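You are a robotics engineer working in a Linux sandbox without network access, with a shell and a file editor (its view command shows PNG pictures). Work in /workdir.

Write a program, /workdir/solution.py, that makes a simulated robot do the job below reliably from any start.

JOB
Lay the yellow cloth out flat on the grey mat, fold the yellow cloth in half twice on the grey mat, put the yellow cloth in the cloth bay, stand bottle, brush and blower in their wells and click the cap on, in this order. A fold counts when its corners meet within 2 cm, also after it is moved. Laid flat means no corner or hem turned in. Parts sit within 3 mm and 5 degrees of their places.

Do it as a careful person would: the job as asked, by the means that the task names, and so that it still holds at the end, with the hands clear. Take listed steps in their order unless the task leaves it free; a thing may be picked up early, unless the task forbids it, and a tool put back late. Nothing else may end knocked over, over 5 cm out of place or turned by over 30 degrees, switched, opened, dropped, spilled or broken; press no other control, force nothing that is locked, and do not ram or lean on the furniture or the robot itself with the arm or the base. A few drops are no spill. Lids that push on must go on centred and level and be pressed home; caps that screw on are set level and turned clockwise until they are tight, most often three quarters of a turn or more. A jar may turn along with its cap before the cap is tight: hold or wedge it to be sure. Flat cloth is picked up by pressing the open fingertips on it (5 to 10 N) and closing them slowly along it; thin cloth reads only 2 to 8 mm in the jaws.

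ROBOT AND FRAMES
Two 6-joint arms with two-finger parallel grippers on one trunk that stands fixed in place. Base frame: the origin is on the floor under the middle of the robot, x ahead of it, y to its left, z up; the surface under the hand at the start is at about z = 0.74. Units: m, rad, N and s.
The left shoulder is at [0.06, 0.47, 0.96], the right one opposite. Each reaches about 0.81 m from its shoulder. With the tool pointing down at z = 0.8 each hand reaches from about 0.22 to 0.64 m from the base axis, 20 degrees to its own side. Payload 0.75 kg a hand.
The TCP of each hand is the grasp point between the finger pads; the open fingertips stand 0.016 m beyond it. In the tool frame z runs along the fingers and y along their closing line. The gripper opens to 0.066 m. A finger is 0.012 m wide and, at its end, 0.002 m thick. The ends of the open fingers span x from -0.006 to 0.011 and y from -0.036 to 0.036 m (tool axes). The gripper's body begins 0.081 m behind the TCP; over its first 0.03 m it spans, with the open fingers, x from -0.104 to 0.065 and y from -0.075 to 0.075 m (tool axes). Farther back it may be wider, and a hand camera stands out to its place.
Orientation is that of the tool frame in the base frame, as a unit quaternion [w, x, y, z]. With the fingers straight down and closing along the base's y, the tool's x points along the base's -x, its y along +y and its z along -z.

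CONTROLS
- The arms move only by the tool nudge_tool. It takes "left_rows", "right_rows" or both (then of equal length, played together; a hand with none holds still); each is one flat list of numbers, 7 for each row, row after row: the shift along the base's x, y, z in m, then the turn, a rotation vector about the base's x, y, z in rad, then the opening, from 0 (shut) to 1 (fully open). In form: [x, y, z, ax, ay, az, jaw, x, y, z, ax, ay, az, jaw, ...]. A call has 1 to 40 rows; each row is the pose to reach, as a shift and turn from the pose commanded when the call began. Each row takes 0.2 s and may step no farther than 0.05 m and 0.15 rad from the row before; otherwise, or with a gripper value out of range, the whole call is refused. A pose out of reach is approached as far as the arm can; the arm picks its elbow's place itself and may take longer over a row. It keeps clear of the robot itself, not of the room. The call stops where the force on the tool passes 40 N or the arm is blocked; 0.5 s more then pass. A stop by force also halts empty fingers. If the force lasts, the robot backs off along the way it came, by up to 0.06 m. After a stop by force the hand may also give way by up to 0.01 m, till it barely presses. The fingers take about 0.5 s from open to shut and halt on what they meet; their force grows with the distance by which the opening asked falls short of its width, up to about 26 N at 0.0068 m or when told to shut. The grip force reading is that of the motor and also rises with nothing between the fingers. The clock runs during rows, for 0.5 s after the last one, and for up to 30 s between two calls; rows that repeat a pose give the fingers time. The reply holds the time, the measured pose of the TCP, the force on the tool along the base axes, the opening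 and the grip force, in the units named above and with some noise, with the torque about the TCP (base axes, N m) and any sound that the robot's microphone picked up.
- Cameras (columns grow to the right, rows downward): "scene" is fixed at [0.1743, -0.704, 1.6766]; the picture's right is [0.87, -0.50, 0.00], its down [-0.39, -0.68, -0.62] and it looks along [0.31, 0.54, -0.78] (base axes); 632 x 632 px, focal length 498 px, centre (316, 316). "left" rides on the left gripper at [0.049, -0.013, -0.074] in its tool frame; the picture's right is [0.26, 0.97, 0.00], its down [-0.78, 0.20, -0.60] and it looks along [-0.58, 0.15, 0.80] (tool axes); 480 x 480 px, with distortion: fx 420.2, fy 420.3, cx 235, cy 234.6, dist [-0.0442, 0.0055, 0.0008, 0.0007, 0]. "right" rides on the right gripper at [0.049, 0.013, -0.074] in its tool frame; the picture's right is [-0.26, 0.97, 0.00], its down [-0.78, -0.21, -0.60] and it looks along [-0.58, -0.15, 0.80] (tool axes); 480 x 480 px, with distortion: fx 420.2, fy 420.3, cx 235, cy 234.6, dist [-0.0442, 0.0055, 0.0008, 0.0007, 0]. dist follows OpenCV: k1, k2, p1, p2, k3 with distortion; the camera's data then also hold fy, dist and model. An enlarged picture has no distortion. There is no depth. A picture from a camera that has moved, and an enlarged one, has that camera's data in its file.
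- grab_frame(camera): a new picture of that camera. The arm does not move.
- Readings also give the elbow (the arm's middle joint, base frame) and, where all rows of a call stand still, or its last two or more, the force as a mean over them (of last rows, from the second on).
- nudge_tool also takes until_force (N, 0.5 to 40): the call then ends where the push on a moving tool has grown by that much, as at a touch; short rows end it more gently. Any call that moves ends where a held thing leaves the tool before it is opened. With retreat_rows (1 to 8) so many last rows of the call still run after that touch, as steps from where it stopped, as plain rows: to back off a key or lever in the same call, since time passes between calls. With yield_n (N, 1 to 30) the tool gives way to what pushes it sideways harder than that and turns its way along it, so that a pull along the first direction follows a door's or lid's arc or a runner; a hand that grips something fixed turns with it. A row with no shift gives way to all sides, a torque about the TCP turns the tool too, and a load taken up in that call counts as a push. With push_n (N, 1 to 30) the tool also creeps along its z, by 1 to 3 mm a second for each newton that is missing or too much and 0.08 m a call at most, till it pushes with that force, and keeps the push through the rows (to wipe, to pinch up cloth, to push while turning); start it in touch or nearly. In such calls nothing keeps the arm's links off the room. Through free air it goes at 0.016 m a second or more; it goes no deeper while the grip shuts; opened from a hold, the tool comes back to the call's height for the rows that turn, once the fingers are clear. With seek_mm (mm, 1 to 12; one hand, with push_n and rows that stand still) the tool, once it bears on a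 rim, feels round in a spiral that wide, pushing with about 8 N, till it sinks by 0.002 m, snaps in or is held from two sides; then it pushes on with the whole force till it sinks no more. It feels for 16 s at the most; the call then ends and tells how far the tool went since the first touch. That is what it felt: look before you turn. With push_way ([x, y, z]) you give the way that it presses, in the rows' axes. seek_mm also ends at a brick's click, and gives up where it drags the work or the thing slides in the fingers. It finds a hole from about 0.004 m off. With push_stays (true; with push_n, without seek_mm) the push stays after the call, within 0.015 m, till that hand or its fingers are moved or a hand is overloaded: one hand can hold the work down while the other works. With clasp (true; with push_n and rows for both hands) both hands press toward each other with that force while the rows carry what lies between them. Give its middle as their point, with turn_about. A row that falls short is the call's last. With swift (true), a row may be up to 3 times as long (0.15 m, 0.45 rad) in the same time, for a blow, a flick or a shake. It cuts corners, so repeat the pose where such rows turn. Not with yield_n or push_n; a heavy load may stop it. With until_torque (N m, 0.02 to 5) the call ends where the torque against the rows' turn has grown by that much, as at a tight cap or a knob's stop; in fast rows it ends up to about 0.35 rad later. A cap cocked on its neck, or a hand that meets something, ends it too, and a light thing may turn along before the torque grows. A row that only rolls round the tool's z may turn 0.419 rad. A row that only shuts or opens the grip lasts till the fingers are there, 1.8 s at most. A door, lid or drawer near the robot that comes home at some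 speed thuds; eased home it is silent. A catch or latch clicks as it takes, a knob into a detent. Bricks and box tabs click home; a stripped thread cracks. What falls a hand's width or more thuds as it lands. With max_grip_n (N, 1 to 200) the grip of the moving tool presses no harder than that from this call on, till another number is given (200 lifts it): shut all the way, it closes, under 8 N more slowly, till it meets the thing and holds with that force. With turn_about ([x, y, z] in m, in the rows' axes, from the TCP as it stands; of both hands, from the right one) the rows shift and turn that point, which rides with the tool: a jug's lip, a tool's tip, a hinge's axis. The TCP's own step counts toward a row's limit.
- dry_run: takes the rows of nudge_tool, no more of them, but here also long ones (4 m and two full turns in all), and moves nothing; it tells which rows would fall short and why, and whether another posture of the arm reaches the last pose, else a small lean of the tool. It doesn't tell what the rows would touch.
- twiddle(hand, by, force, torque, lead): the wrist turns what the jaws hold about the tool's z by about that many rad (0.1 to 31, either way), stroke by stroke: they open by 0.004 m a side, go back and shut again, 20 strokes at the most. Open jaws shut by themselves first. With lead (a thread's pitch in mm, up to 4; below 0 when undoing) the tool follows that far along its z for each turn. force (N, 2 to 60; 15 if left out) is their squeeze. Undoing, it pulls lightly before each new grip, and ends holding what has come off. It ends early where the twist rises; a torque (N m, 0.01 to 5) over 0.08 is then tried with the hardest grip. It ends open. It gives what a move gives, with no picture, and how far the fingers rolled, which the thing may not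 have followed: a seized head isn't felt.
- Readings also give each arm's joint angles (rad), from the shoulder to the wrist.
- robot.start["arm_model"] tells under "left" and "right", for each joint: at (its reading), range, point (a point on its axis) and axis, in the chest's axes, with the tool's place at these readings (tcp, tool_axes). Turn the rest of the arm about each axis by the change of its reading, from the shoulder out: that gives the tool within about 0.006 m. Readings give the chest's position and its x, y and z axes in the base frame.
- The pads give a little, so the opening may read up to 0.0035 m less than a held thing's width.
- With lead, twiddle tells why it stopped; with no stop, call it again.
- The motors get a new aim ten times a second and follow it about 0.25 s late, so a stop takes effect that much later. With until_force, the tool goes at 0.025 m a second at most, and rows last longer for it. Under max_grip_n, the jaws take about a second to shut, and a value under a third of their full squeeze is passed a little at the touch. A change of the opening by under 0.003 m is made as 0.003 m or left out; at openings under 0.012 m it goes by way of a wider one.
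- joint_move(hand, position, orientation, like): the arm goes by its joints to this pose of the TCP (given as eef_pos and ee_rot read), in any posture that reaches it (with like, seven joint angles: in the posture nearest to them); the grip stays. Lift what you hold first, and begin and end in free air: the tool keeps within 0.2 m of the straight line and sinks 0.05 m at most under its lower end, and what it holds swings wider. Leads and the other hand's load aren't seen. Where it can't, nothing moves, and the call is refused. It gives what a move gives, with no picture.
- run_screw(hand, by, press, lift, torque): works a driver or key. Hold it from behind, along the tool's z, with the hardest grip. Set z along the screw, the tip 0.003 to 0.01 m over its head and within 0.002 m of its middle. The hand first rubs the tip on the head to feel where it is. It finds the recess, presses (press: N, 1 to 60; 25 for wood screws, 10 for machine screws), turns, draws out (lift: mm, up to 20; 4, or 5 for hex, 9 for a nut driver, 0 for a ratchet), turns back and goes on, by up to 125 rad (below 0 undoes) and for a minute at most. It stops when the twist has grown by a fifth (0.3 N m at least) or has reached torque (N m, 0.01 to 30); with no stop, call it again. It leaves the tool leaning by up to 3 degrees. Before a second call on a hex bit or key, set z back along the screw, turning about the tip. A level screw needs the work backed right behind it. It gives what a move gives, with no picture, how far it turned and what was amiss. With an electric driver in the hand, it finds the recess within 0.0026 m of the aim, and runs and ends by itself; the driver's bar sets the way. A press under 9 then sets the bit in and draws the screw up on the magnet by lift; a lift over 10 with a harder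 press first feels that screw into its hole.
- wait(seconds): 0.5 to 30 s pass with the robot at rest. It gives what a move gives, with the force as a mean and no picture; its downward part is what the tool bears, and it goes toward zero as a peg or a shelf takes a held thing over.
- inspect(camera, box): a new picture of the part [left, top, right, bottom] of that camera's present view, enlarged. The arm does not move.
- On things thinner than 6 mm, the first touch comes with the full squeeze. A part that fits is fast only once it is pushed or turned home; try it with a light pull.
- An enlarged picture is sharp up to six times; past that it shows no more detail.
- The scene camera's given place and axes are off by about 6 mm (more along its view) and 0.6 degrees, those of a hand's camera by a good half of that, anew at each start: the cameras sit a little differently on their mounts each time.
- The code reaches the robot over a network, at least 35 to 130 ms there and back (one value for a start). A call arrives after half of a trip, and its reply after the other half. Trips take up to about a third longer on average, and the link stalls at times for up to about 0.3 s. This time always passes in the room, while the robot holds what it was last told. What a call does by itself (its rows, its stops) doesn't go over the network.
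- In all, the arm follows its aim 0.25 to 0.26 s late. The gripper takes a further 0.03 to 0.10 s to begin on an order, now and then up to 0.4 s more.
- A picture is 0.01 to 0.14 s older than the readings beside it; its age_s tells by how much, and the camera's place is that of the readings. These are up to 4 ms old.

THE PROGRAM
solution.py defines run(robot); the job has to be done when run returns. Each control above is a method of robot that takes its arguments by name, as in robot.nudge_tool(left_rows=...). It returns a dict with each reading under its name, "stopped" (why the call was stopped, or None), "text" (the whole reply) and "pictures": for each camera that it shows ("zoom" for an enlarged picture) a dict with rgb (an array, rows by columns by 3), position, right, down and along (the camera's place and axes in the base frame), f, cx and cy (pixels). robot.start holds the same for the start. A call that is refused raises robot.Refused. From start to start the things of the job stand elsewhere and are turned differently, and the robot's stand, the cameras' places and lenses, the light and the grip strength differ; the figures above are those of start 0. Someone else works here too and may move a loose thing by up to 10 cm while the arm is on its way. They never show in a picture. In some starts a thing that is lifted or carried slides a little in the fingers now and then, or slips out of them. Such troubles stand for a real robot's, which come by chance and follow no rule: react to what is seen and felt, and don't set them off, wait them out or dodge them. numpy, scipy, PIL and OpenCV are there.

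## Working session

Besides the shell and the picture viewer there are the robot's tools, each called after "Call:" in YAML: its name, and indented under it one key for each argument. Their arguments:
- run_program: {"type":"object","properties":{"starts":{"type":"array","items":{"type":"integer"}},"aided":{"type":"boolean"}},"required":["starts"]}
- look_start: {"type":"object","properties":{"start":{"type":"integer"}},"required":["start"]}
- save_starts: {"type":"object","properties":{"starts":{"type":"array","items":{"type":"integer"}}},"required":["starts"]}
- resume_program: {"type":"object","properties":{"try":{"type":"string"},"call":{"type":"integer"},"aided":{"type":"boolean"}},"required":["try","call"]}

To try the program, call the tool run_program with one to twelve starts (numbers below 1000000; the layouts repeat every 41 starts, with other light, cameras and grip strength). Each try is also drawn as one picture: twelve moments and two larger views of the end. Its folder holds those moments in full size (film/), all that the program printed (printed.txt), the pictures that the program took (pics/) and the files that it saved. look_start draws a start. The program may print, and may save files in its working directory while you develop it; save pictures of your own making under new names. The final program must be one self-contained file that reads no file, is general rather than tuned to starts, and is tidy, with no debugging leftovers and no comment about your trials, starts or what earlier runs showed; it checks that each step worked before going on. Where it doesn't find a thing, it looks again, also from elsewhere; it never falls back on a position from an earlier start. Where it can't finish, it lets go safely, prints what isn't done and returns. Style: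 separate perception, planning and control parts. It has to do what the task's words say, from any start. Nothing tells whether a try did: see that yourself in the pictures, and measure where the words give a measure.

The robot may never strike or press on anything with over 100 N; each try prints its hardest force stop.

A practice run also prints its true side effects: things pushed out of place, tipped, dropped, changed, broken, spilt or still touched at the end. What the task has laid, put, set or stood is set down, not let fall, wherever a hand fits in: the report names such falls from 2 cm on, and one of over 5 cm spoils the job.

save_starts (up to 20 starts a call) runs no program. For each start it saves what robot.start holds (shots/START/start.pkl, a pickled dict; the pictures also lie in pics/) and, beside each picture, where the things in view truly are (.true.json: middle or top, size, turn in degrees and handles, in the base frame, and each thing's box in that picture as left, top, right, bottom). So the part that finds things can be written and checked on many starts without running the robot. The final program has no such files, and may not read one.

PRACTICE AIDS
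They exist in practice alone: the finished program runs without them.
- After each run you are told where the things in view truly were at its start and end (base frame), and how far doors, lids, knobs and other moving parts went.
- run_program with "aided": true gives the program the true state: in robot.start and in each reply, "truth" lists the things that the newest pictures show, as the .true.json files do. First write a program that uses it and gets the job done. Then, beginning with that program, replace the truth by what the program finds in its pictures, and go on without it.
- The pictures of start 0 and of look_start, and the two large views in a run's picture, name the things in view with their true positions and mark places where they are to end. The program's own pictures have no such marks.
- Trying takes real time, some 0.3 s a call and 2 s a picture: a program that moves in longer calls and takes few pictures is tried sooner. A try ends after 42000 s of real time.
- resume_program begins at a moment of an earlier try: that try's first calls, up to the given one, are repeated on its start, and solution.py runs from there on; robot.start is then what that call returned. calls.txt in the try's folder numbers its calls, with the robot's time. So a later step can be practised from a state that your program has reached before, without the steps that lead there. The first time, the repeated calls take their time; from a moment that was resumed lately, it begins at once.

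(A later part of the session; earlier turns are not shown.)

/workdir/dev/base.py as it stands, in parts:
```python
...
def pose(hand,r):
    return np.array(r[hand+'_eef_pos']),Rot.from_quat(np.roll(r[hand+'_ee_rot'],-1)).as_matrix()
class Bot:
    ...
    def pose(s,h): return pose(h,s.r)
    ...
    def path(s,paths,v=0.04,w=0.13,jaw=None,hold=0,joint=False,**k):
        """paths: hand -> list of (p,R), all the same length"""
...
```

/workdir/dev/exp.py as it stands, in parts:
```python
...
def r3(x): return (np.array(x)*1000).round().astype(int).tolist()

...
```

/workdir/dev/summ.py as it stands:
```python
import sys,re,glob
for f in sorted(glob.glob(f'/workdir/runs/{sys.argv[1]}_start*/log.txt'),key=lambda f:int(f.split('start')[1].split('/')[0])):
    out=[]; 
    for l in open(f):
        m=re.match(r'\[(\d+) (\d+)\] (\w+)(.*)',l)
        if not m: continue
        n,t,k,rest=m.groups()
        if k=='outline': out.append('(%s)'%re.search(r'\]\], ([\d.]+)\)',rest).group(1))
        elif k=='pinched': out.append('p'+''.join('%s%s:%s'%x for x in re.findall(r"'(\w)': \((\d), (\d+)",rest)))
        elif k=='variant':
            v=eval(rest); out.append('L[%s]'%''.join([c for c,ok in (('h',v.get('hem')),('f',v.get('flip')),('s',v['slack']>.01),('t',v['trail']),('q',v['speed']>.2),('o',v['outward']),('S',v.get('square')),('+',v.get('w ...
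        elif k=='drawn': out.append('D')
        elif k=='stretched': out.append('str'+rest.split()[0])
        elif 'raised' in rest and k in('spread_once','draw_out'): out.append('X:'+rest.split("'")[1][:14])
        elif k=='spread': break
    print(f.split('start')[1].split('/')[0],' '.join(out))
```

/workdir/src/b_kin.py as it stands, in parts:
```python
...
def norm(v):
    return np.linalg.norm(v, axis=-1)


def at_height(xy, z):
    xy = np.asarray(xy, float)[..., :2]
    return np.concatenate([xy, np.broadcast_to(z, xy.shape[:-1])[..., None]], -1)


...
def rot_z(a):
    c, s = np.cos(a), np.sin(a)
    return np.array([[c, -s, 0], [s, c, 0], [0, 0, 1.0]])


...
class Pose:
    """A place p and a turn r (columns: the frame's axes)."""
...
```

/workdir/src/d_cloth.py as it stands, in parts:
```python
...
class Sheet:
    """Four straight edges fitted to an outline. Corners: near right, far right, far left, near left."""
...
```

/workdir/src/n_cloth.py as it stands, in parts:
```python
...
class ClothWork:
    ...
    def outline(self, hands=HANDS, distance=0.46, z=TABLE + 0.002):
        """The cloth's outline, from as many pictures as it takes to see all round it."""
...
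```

View /tmp/a.png

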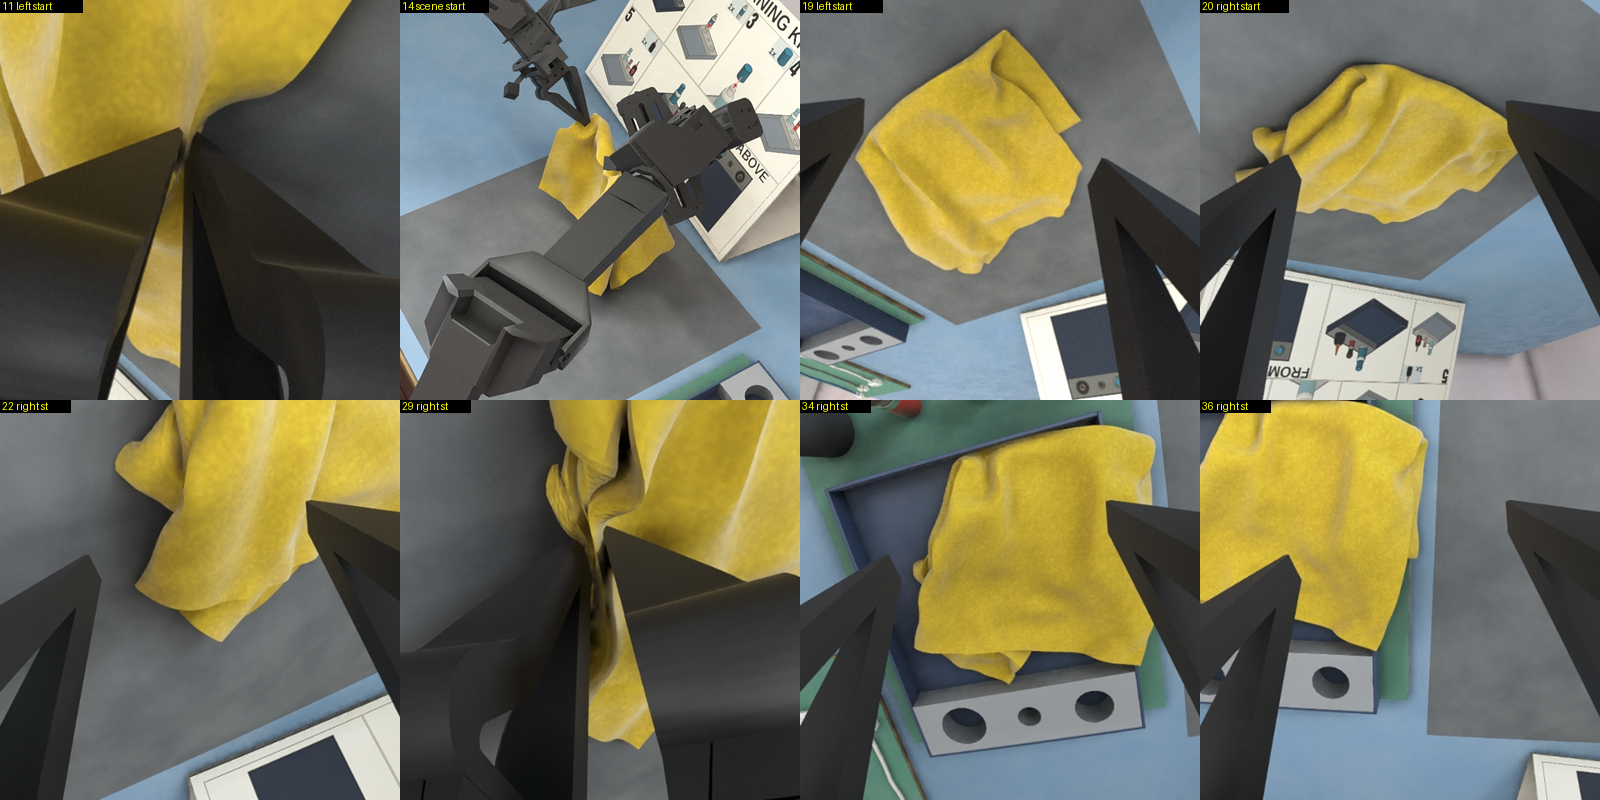

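```bash
cd /workdir; grep -E "pinch|carried|hang|released" runs/023_start2/log.txt | cut -c1-260; echo; for r in 021 022; do grep -E "pinch" runs/${r}_start2/log.txt | cut -c1-260; done; ls runs | tr '\n' ' '
```

```text
[8 113] pinch {'l': ([449, 30, 740], (-1.49), (0.1), 0.5), 'r': ([472, -261, 740], (-1.49), (0.0), 0.5)} ([[311, -286, 741], [615, -254, 743], [596, 50, 752], [288, 27, 744]], 0.98)
[14 126] pinched {'l': (2, 139, [451, 27, 740], 0.0023), 'r': (1, 112, [476, -258, 746], 0.002)} ([[329, -289, 741], [588, -263, 743], [589, 45, 749], [307, 27, 744]], 0.88)
[15 131] carried {'l': (2, 142, [310, 43, 912], 0.0023), 'r': (1, 138, [589, 40, 913], 0.002)} ([[612, 49, 776], [604, 49, 776], [298, 57, 772], [297, 38, 769]], 0.14)
[16 132] hang {'l': (2, 142, [310, 43, 912], 0.0023), 'r': (1, 137, [590, 41, 913], 0.002)} ([[613, 47, 776], [604, 47, 777], [298, 55, 771], [298, 39, 769]], 0.14)
[18 136] carried {'l': (3, 116, [311, -138, 753], 0.0023), 'r': (0, 106, [598, -134, 752], 0.002)} ([[616, -30, 741], [606, -21, 744], [297, -15, 749], [300, -23, 741]], 0.46)
[20 139] released ([[623, -45, 741], [614, -35, 745], [304, -13, 749], [306, -22, 741]], 0.48)
[27 154] pinch {'l': ([463, -43, 740], (1.55), (0.6), 0.8), 'r': ([460, -154, 740], (-1.59), (0.0), 0.8)} ([[624, -43, 741], [615, -34, 745], [304, -12, 749], [307, -21, 741]], 0.48)
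[32 170] pinched {'l': (1, 128, [468, -49, 745], 0.0043), 'r': (1, 178, [463, -153, 743], 0.0027)} ([[609, -46, 741], [595, -34, 745], [334, -13, 748], [328, -28, 741]], 0.42)
[33 173] carried {'l': (1, 129, [577, -26, 916], 0.0031), 'r': (1, 175, [580, -132, 917], 0.0027)} ([[586, -34, 769], [580, -16, 787], [550, -23, 783], [567, -22, 766]], 0.1)
[34 175] hang {'l': (1, 130, [577, -26, 916], 0.0031), 'r': (1, 176, [581, -133, 915], 0.0027)} ([[586, -31, 769], [578, -13, 787], [549, -21, 783], [567, -19, 766]], 0.1)
[36 179] carried {'l': (2, 117, [412, -29, 750], 0.0031), 'r': (2, 169, [410, -132, 746], 0.0027)} ([[553, -24, 741], [539, -2, 743], [526, -10, 741], [547, -19, 741]], 0.24)
[38 182] released ([[540, -38, 741], [527, -16, 742], [517, -24, 741], [535, -34, 741]], 0.26)
[42 192] pinch {'r': ([451, -131, 740], (-0.06), (0.0), 0.8)} ([[539, -38, 741], [527, -16, 742], [516, -24, 741], [534, -34, 741]], 0.26)
[48 204] pinched {'r': (2, 109, [455, -127, 744], 0.0051)} ([[541, -53, 741], [529, -35, 743], [517, -38, 741], [536, -48, 741]], 0.21)
[49 211] carried {'r': (0, 117, [475, -535, 758], 0.0047)} ([[544, -440, 753], [536, -433, 756], [518, -403, 753], [539, -436, 753]], 0.23)
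[51 215] released ([[545, -438, 753], [538, -431, 755], [520, -401, 753], [540, -434, 753]], 0.25)

004_start0 005_start2 005_start24 005_start3 006_start2 006_start24 007_start20 008_start20 009_start3 009_start38 009_start7 009_start9 010_start16 010_start2 010_start24 010_start3 010_start38 010_start7 011_start2 012_start2 013_start2 014_start2 015_start2 016_start2 017_start2 018_start2 019_start10 019_start11 019_start13 019_start16 019_start19 019_start2 019_start24 019_start3 019_start32 019_start36 019_start37 019_start7 020_start10 020_start11 020_start13 020_start16 020_start19 020_start2 020_start24 020_start3 020_start32 020_start36 020_start37 020_start7 021_start2 022_start2 023_start2 024_start2 025_start2 026_start2 027_start2 028_start2 
```

```bash
cd /workdir; python dev/summ.py 020; python dev/sheet.py 020_start2,020_start3,020_start16,020_start19,020_start36 /tmp/a.png 9 nohang; python -c "
import cv2; a=cv2.imread('/tmp/a.png'); print(a.shape); cv2.imwrite('/tmp/a.png',cv2.resize(a,None,fx=.55,fy=.55,interpolation=cv2.INTER_AREA))"
```

```text
2 (0.24) pl0:31 (0.32) pr0:28 (0.34) pr0:27l3:12 str231 L[ht-] (0.57) pr2:12 (0.37) pr2:11l3:18 str290 L[to+] (0.71) pl3:39r2:19 L[fqS-] (0.74) D (0.8) pl0:1r1:3 L[tqS+] (0.91) pl0:14r1:16 L[q+] (0.76) pl0:6r1:22 X:the cloth slip (0.73) pl0:5r1:15 L[fqS-] (0.62)
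3 (0.24) pl0:32 (0.29) pr0:32 (0.28) pr0:32l3:25 str262 L[htqo-] (0.67) pl3:5r0:20 L[s-] (0.8) pl3:3r0:21 L[st-] (0.84) pl2:6r1:24 L[tS+] (0.78) X:a pinch came u (0.79) pr0:26 (0.63) X:a pinch came u (0.64) pl2:14r1:23 L[tqo+] (0.81) pl2:4r1:27 L[tS+] (0.71)
7 (0.28) pl0:36 (0.42) pr0:29 (0.44) pr0:30l2:22 str364 L[stqo] (0.47) pl2:13r3:6 str253 L[q-] (0.73) D (0.8) pl1:16r0:23 L[fqoS-] (0.88) D (0.89) X:the corner is  (0.89) pl2:15r1:4 L[qS-] (0.94) D (0.97)
10 (0.22) pl0:34 (0.42) L[fstq] (0.42) pl3:4r0:23 str279 L[qo-] (0.57) pr0:26 (0.43) X:the arms have  (0.43) pr2:6 (0.26) pr2:7l3:15 str267 L[st-] (0.65) pl0:4r3:32 L[so-] (0.69) pl0:26r3:8 L[stoS-] (0.83) D (0.91) pl1:21r2:16 L[sto+] (0.94)
11 (0.22) pl0:39 (0.34) pr0:41 (0.36) pr0:42l3:21 str253 L[hstqo-] (0.43) pl3:27r0:17 str303 L[t-] (0.74) X:a pinch came u (0.78) pl2:4r1:11 X:the cloth slip (0.72) pl2:13r1:58 L[fstS-] (0.88) D (0.91) pl3:4r0:9 L[ftqoS-] (0.93) D (0.98)
13 (0.23) pl0:18 (0.33) L[tqo] (0.33) pl3:2r0:20 str281 L[t-] (0.86) pl2:9r1:24 L[tqo+] (0.95) pl2:8r1:10 L[ftqoS-] (0.95) D (0.98) pl2:4r1:4 L[S-] (0.96) D (0.97) pr0:17 (0.67) pr0:17l2:27 L[sqo-] (0.43)
16 (0.21) pl2:22 (0.29) L[fsq] (0.29) pl0:6r2:23 str371 L[qo] (0.53) pl3:6r2:14 str282 L[stq+] (0.76) X:the corner is  (0.76) pr0:25 (0.57) pr0:24l3:13 str284 L[htq-] (0.89) pl2:9r1:7 L[t+] (0.76) pl3:22r0:14 L[stq-] (0.91) pl2:11r3:4 L[tS-] (0.95)
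19 (0.22) pl0:19 (0.26) L[hqo] (0.26) pl3:20 (0.21) L[qo] (0.21) pr0:30 (0.2) pr0:31l2:23 str357 L[sq] (0.47) pl3:23r0:25 str279 L[to-] (0.8) D (0.84) pl2:10r1:2 L[qS+] (0.93) X:a pinch came u (0.93) pl2:7r3:5 L[tqoS-] (0.96)
24 (0.22) pl2:14 (0.45) L[hfst] (0.45) pl0:34r2:16 str356 L[s] (0.42) pl0:28r3:9 str266 L[sqo+] (0.74) pl1:2r2:9 L[stoS-] (0.95) D (0.98) pl0:12r3:11 L[t+] (0.77) X:a pinch came u (0.75) pl1:11r2:11 L[hsqS-] (0.8)
32 (0.22) pl2:23 (0.29) L[hf] (0.29) pl0:17r2:22 str363 L[tq] (0.51) pl3:49r2:27 str358 L[fstq] (0.48) pl0:24r2:24 str372 L[fsto] (0.47) X:a pinch came u (0.48) pl0:23 (0.38) L[hstqo] (0.38) pl1:25r2:20 str273 L[q-] (0.28) pr2:22 (0.25) pr2:22l1:58 str314 L[hq+] (0.47)
36 (0.22) pl0:30 (0.3) L[hftq] (0.3) pl3:22 (0.24) L[fqo] (0.24) pl2:8r3:7 str300 L[+] (0.32) X:a pinch came u (0.34) pl2:38r0:14 str368 L[stqo] (0.37) pl1:29r0:15 str259 L[sto-] (0.69) X:a pinch came u (0.74) pl1:7r0:16 L[-] (0.61)
37 (0.21) pr1:26 (0.28) pr1:23l0:24 str257 L[qo-] (0.69) pl3:9r0:7 L[hsoS-] (0.84) D (0.86) pl2:4r1:0 L[stqoS+] (0.94) pl3:4r0:14 L[tS-] (0.9) D (0.98) X:the corner is  (0.98) pl2:11r1:16 L[so+] (0.86)
(3200, 3600, 3)
```

View /tmp/a.png

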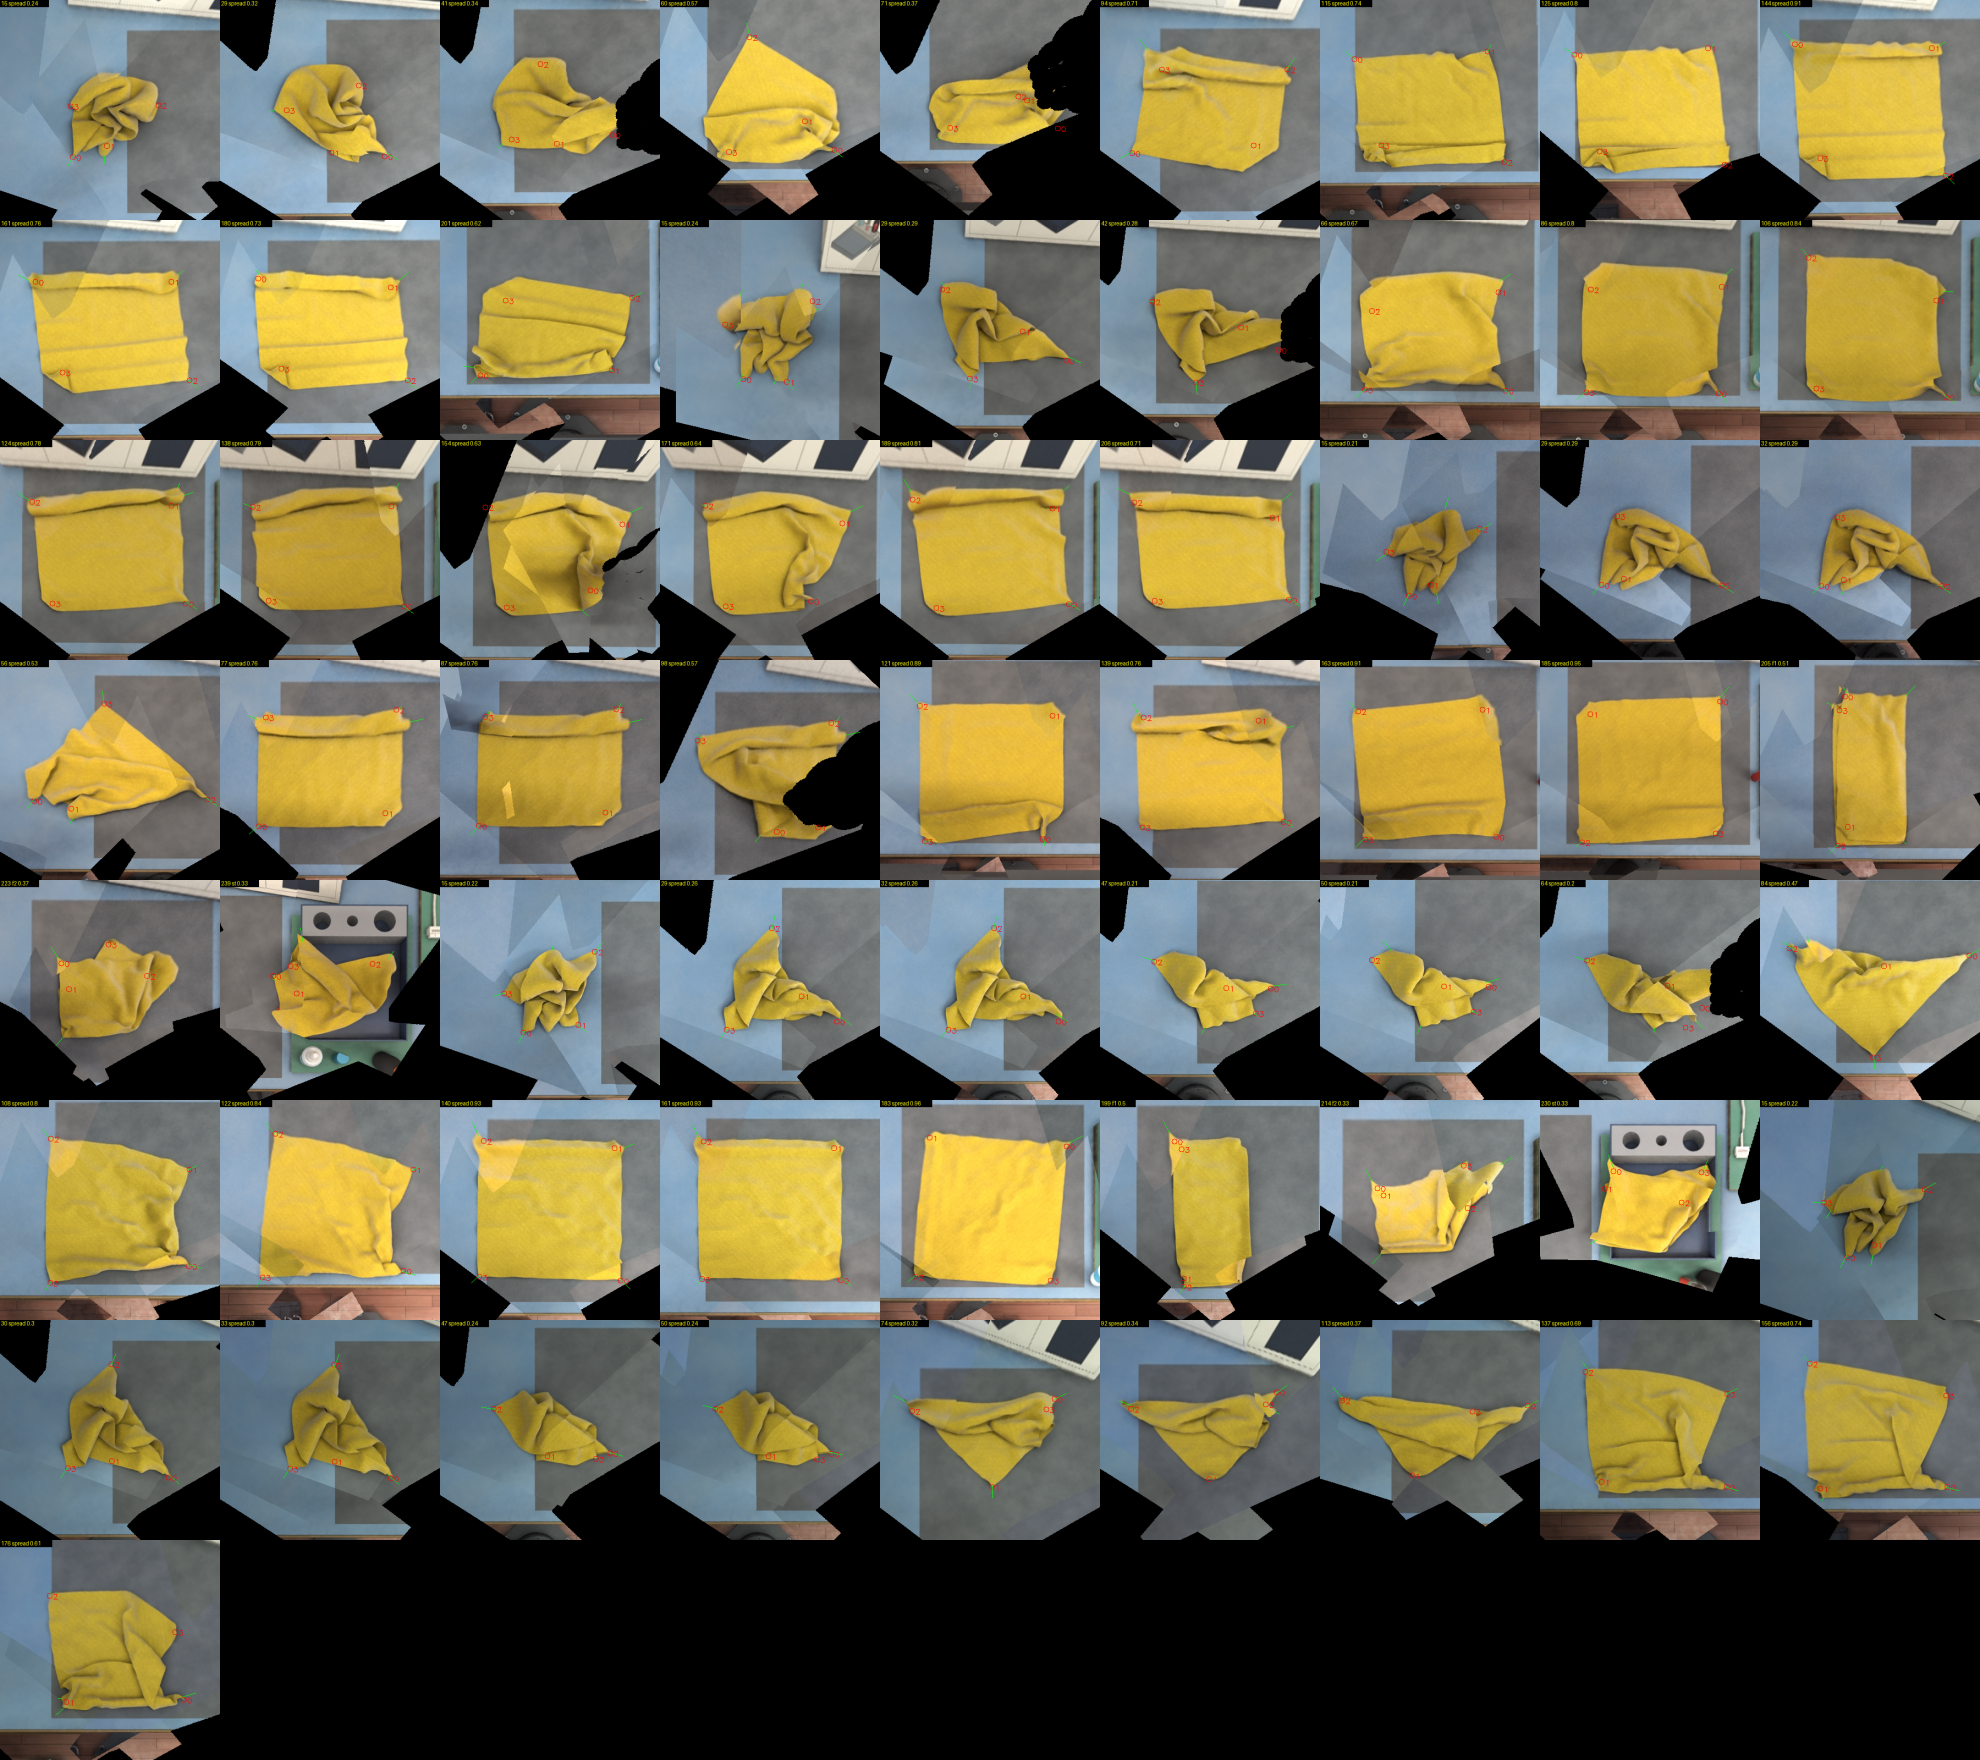

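```bash
cd /workdir; for f in runs/020_start*/log.txt; do grep -B3 "^\[.*pinch raised" $f | grep -E "\] pinch \{" | cut -c1-210 | sed "s|^|$(basename $(dirname $f)) |"; done; echo; python - <<'E'
import re,glob
for f in glob.glob('/workdir/runs/020_start*/log.txt'):
    T={int(l.split()[0]):l for l in open(f.replace('log.txt','trace.txt'))}
    for l in open(f):
        if 'pinch raised' in l:
            n=int(l[1:].split()[0]); print(f.split('/')[3],re.sub(r'\{.*\}','',T[n]).strip()[:150])
import collections
c=collections.Counter()
for f in glob.glob('/workdir/runs/020_start*/log.txt'):
    J={}
    for l in open(f):
        if '] pinch {' in l: J=dict(re.findall(r"'(\w)': \(\[.*?\], \(.*?\), \(.*?\), ([\d.]+)\)",l))
        if '] pinched' in l:
            for h,o in re.findall(r"'(\w)': \(\d, \d+, \[.*?\], ([\d.]+)\)",l): c[(J.get(h),min(round(float(o)*1000),5))]+=1
print(sorted(c.items()))
E
```

```text
020_start11 [95 178] pinch {'l': ([298, 70, 740], (-2.07), (0.0), 0.47), 'r': ([316, -211, 740], (2.2), (0.0), 0.47)} ([[308, -221, 749], [505, -196, 741], [542, 95, 741], [317, 77, 741]], 0.74)
020_start19 [143 269] pinch {'l': ([347, 84, 740], (-0.03), (0.0), 0.47), 'r': ([340, -203, 740], (-0.03), (0.0), 0.47)} ([[330, -214, 746], [620, -201, 741], [635, 84, 756], [338, 95, 749]], 0.93)
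020_start24 [129 239] pinch {'l': ([610, 72, 740], (-1.09), (0.7), 0.47), 'r': ([602, -188, 740], (1.12), (0.4), 0.47)} ([[613, 88, 751], [358, 74, 741], [372, -225, 749], [615, -191, 748]], 0.77)
020_start3 [127 250] pinch {'l': ([598, 92, 740], (-0.63), (0.5), 0.47), 'r': ([613, -215, 740], (0.31), (0.3), 0.47)} ([[380, -229, 750], [593, -197, 748], [602, 106, 744], [379, 62, 741]], 0.78)
020_start3 [156 303] pinch {'l': ([395, 62, 740], (-1.07), (0.1), 0.7)} ([[417, -127, 810], [560, -197, 741], [598, 102, 743], [379, 55, 741]], 0.63)
020_start32 [98 173] pinch {'l': ([540, 28, 740], (0.0), (0.7), 0.7), 'r': ([373, -206, 740], (1.31), (0.0), 0.7)} ([[334, 192, 741], [376, 65, 741], [365, -228, 741], [508, 21, 741]], 0.47)
020_start36 [78 148] pinch {'l': ([434, -78, 740], (-1.59), (0.8), 0.47), 'r': ([604, -197, 740], (0.47), (0.2), 0.47)} ([[612, -211, 744], [420, -75, 742], [585, 99, 768], [589, -193, 759]], 0.32)
020_start36 [140 257] pinch {'l': ([546, 104, 740], (-0.87), (0.3), 0.47), 'r': ([502, -186, 740], (0.44), (0.0), 0.47)} ([[304, -197, 741], [315, 76, 741], [555, 112, 741], [507, -198, 742]], 0.69)

020_start11 100 189.7  ('l', [299, 64, 758], [0, 0, 11], 0.0068) ('r', [323, -199, 758], [-3, -1, 11], 0.0)
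020_start3 133 263.3  ('l', [588, 89, 756], [-2, 1, 7], 0.0) ('r', [608, -208, 758], [-6, -1, 11], 0.0)
020_start3 162 311.8  ('l', [391, 63, 758], [-4, 5, 10], 0.0) ('r', [404, -103, 817], [-2, -1, 2], 0.0022)
020_start32 103 185.4  ('l', [539, 28, 758], [-6, 7, 9], 0.0) ('r', [377, -196, 756], [-6, -7, 13], 0.0087)
020_start24 135 247.8  ('l', [612, 74, 762], [-6, 4, 7], 0.0) ('r', [595, -186, 753], [-4, -1, 7], 0.0)
020_start36 83 155.4  ('l', [438, -78, 755], [-5, 5, 7], 0.0021) ('r', [610, -184, 762], [7, 5, 9], 0.0)
020_start36 145 269.3  ('l', [551, 94, 760], [-4, 3, 10], 0.0) ('r', [510, -175, 758], [1, 2, 12], 0.0019)
020_start19 149 287.8  ('l', [356, 74, 757], [-5, 6, 10], 0.0) ('r', [350, -202, 759], [-3, -3, 13], 0.0019)Traceback (most recent call last):
  File "<stdin>", line 15, in <module>
TypeError: '<' not supported between instances of 'NoneType' and 'str'
```

```bash
cd /workdir; cat >> src/d_cloth.py <<'E'


class Square:
    """The square that the whole cloth would cover, laid along as much of the outline as it can be."""

    def __init__(self, outline, trusted=np.zeros(3)):
        """The edge that faces the direction `trusted` is preferred."""
        points, best = outline.points[outline.known] - outline.centre, (-np.inf,)
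        middles = np.arange(-0.08, 0.08, 0.001)
        for yaw in np.radians(np.arange(-45, 45, 1.0)):
            axes, support, middle = rot_z(yaw).T[:2], 0.0, outline.centre
            for axis in axes:
                along = points @ axis - middles[:, None]
                beyond = np.abs(along) - CLOTH_SIDE / 2 + 0.002
                scores = (np.exp(-(beyond / 0.005) ** 2) * (1 + 0.3 * np.sign(along) * (axis @ trusted))
                          - np.clip(beyond / 0.008 - 1, 0, 1)).sum(1)
                support, middle = support + scores.max(), middle + middles[scores.argmax()] * axis
            best = max(best, (support, yaw, middle), key=lambda option: option[0])
        self.support = best[0] * outline.CELL / (4 * CLOTH_SIDE)  # the share of its rim that the outline follows
        self.pose = Pose(at_height(best[2], TABLE), rot_z(best[1]))
        self.corners = self.pose(CLOTH_SIDE / 2 * np.array([[-1, -1, 0], [1, -1, 0], [1, 1, 0], [-1, 1, 0]]))
        self.rim = np.linspace(self.corners, np.roll(self.corners, -1, 0), 16, endpoint=False).transpose(1, 0, 2).reshape(-1, 3)
        self.lack = norm(self.rim[:, None] - outline.points).min(1)  # how far each place on the rim is from the cloth
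E
cat > dev/t_sq.py <<'E'
import sys; sys.path.insert(0,'/workdir/dev')
from devrun import *
class O: CELL=.002
rows=[]
for r in sorted(glob.glob('/workdir/runs/019_*')+glob.glob('/workdir/runs/020_*')):
    D=pickle.load(open(r+'/dev.pkl','rb'))
    for e in D['events']:
        if e['kind']=='outline' and e['stage']=='spread' and e['open']>=.89:
            o=O(); o.points,o.known,o.centre,o.area=e['points'],e['known'],e['centre'],e['area']; q=Square(o); s=Sheet(o)
            k=norm(s.corners[:,None]-e['C'][None]).argmin(1); C=e['C'][k]
            rows.append((e['open'],r[-11:],e['n'],round(o.area/CLOTH_SIDE**2,2),round(q.support,2),r3(q.lack[::16]),r3(q.lack[np.arange(64)%16>1].max()),r3(s.blunt),r3(s.ragged),'true',r3(norm((C-s.corners)[:,:2])),r3(C[:,2]-TABLE),r3(norm(C-np.roll(C,-1,0)))))
for x in sorted(rows): print(*x)
E
python dev/t_sq.py | sed 's/, /,/g'
```

```text
0.89 /020_start7 131 0.89 0.62 [64,19,6,9] 58 [3,12,3,9] 9 true [40,29,3,6] [2,23,5,1] [190,291,307,304]
0.89 /020_start7 141 0.89 0.63 [64,10,6,10] 59 [2,3,4,10] 6 true [39,29,3,7] [2,23,5,1] [190,291,307,304]
0.89 019_start19 130 0.93 0.57 [26,12,6,34] 26 [9,10,7,12] 9 true [9,16,6,11] [14,1,3,7] [277,306,284,296]
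0.89 020_start16 121 0.89 0.62 [50,22,1,21] 37 [22,19,2,15] 19 true [54,35,4,12] [5,1,8,1] [270,290,296,257]
0.9 020_start37 125 0.91 0.6 [28,15,2,39] 29 [4,13,1,20] 14 true [5,8,5,26] [6,1,10,1] [280,305,265,293]
0.91 /020_start2 144 0.92 0.6 [4,27,3,43] 29 [3,1,3,35] 25 true [3,15,5,61] [1,1,10,23] [280,298,254,277]
0.91 020_start10 164 0.9 0.64 [22,10,11,56] 48 [23,9,9,6] 15 true [20,8,8,24] [3,6,1,-6] [301,300,275,289]
0.91 020_start11 160 0.92 0.63 [31,3,6,32] 28 [13,4,3,9] 9 true [11,1,2,7] [18,2,4,1] [291,314,282,294]
0.91 020_start16 163 0.92 0.58 [31,22,10,32] 28 [19,20,8,3] 14 true [28,39,13,2] [15,1,13,3] [279,272,281,286]
0.93 /019_start2 101 0.95 0.57 [24,9,5,35] 20 [11,11,5,15] 12 true [7,16,8,12] [14,9,10,6] [287,299,280,300]
0.93 /019_start2 112 0.95 0.57 [24,9,5,34] 19 [13,11,6,17] 12 true [8,17,8,12] [14,9,10,6] [287,299,280,300]
0.93 020_start11 180 0.96 0.63 [6,24,9,15] 17 [6,10,5,10] 10 true [8,11,8,12] [8,1,9,15] [293,305,291,293]
0.93 020_start19 140 0.95 0.69 [3,22,4,8] 22 [2,9,10,4] 9 true [2,20,11,3] [6,1,16,9] [290,286,297,309]
0.93 020_start19 161 0.95 0.65 [8,23,3,12] 17 [6,13,6,6] 9 true [1,21,10,6] [12,1,16,8] [289,286,301,302]
0.94 /020_start7 163 0.95 0.67 [21,11,13,3] 12 [13,7,3,1] 11 true [8,3,24,4] [1,2,24,7] [297,284,301,302]
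0.94 019_start13 105 0.97 0.69 [7,1,2,25] 14 [4,3,1,11] 8 true [2,10,8,9] [5,9,9,1] [306,303,285,306]
0.94 019_start37 91 0.96 0.72 [6,12,10,7] 16 [4,3,9,1] 10 true [3,14,14,1] [2,6,7,2] [291,298,297,309]
0.94 020_start10 181 0.96 0.65 [19,16,11,10] 14 [16,7,10,3] 11 true [14,6,11,3] [3,1,1,1] [290,305,298,298]
0.94 020_start37 105 0.96 0.65 [4,20,7,11] 20 [2,19,1,5] 12 true [1,16,16,4] [3,1,18,1] [302,290,290,311]
0.95 019_start37 110 0.97 0.76 [8,4,6,26] 12 [7,1,3,18] 13 true [6,9,5,18] [16,7,7,7] [301,301,286,297]
0.95 020_start13 74 0.96 0.73 [5,17,6,22] 16 [3,1,4,19] 13 true [2,3,7,28] [5,4,6,1] [293,304,290,294]
0.95 020_start13 94 0.96 0.63 [25,2,14,16] 20 [11,2,11,9] 9 true [9,4,27,19] [8,3,14,1] [292,297,287,287]
0.95 020_start16 185 0.97 0.78 [22,3,25,6] 14 [14,1,21,5] 15 true [16,8,39,5] [1,12,1,8] [289,286,281,293]
0.95 020_start24 95 0.96 0.74 [14,16,2,25] 14 [14,11,1,16] 12 true [10,12,3,19] [15,8,4,1] [294,303,292,292]
0.96 020_start13 127 0.97 0.74 [26,3,11,12] 17 [13,1,9,12] 9 true [12,3,28,8] [1,3,14,15] [283,298,288,305]
0.96 020_start19 183 0.98 0.85 [20,2,14,8] 9 [14,3,10,8] 10 true [15,3,12,7] [1,11,1,10] [295,300,305,295]
0.97 /020_start7 177 0.99 0.89 [8,9,9,1] 5 [7,6,3,1] 7 true [7,2,25,5] [4,2,24,4] [314,285,304,310]
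0.97 019_start16 107 0.98 0.81 [18,1,16,11] 11 [12,3,11,11] 9 true [10,2,9,7] [1,8,1,11] [302,304,303,300]
0.97 020_start13 141 0.99 0.72 [24,3,15,1] 17 [11,2,13,6] 9 true [6,3,25,5] [1,3,14,5] [290,300,298,311]
0.98 020_start11 194 0.99 0.84 [4,19,1,10] 5 [4,13,0,8] 13 true [4,12,7,10] [4,1,9,11] [298,305,303,306]
0.98 020_start13 107 0.99 0.85 [9,4,14,4] 6 [4,1,9,5] 6 true [2,6,27,9] [1,3,14,1] [302,297,298,306]
0.98 020_start24 108 0.99 0.85 [5,14,1,17] 5 [6,9,0,12] 8 true [3,12,3,20] [8,9,4,1] [303,307,302,297]
0.98 020_start37 139 1.0 0.81 [6,12,2,17] 6 [3,9,0,18] 12 true [1,8,6,32] [2,1,10,1] [302,305,290,292]
0.98 020_start37 147 0.99 0.82 [7,12,3,17] 6 [3,9,1,19] 13 true [1,8,6,32] [2,1,10,1] [302,305,290,292]
```

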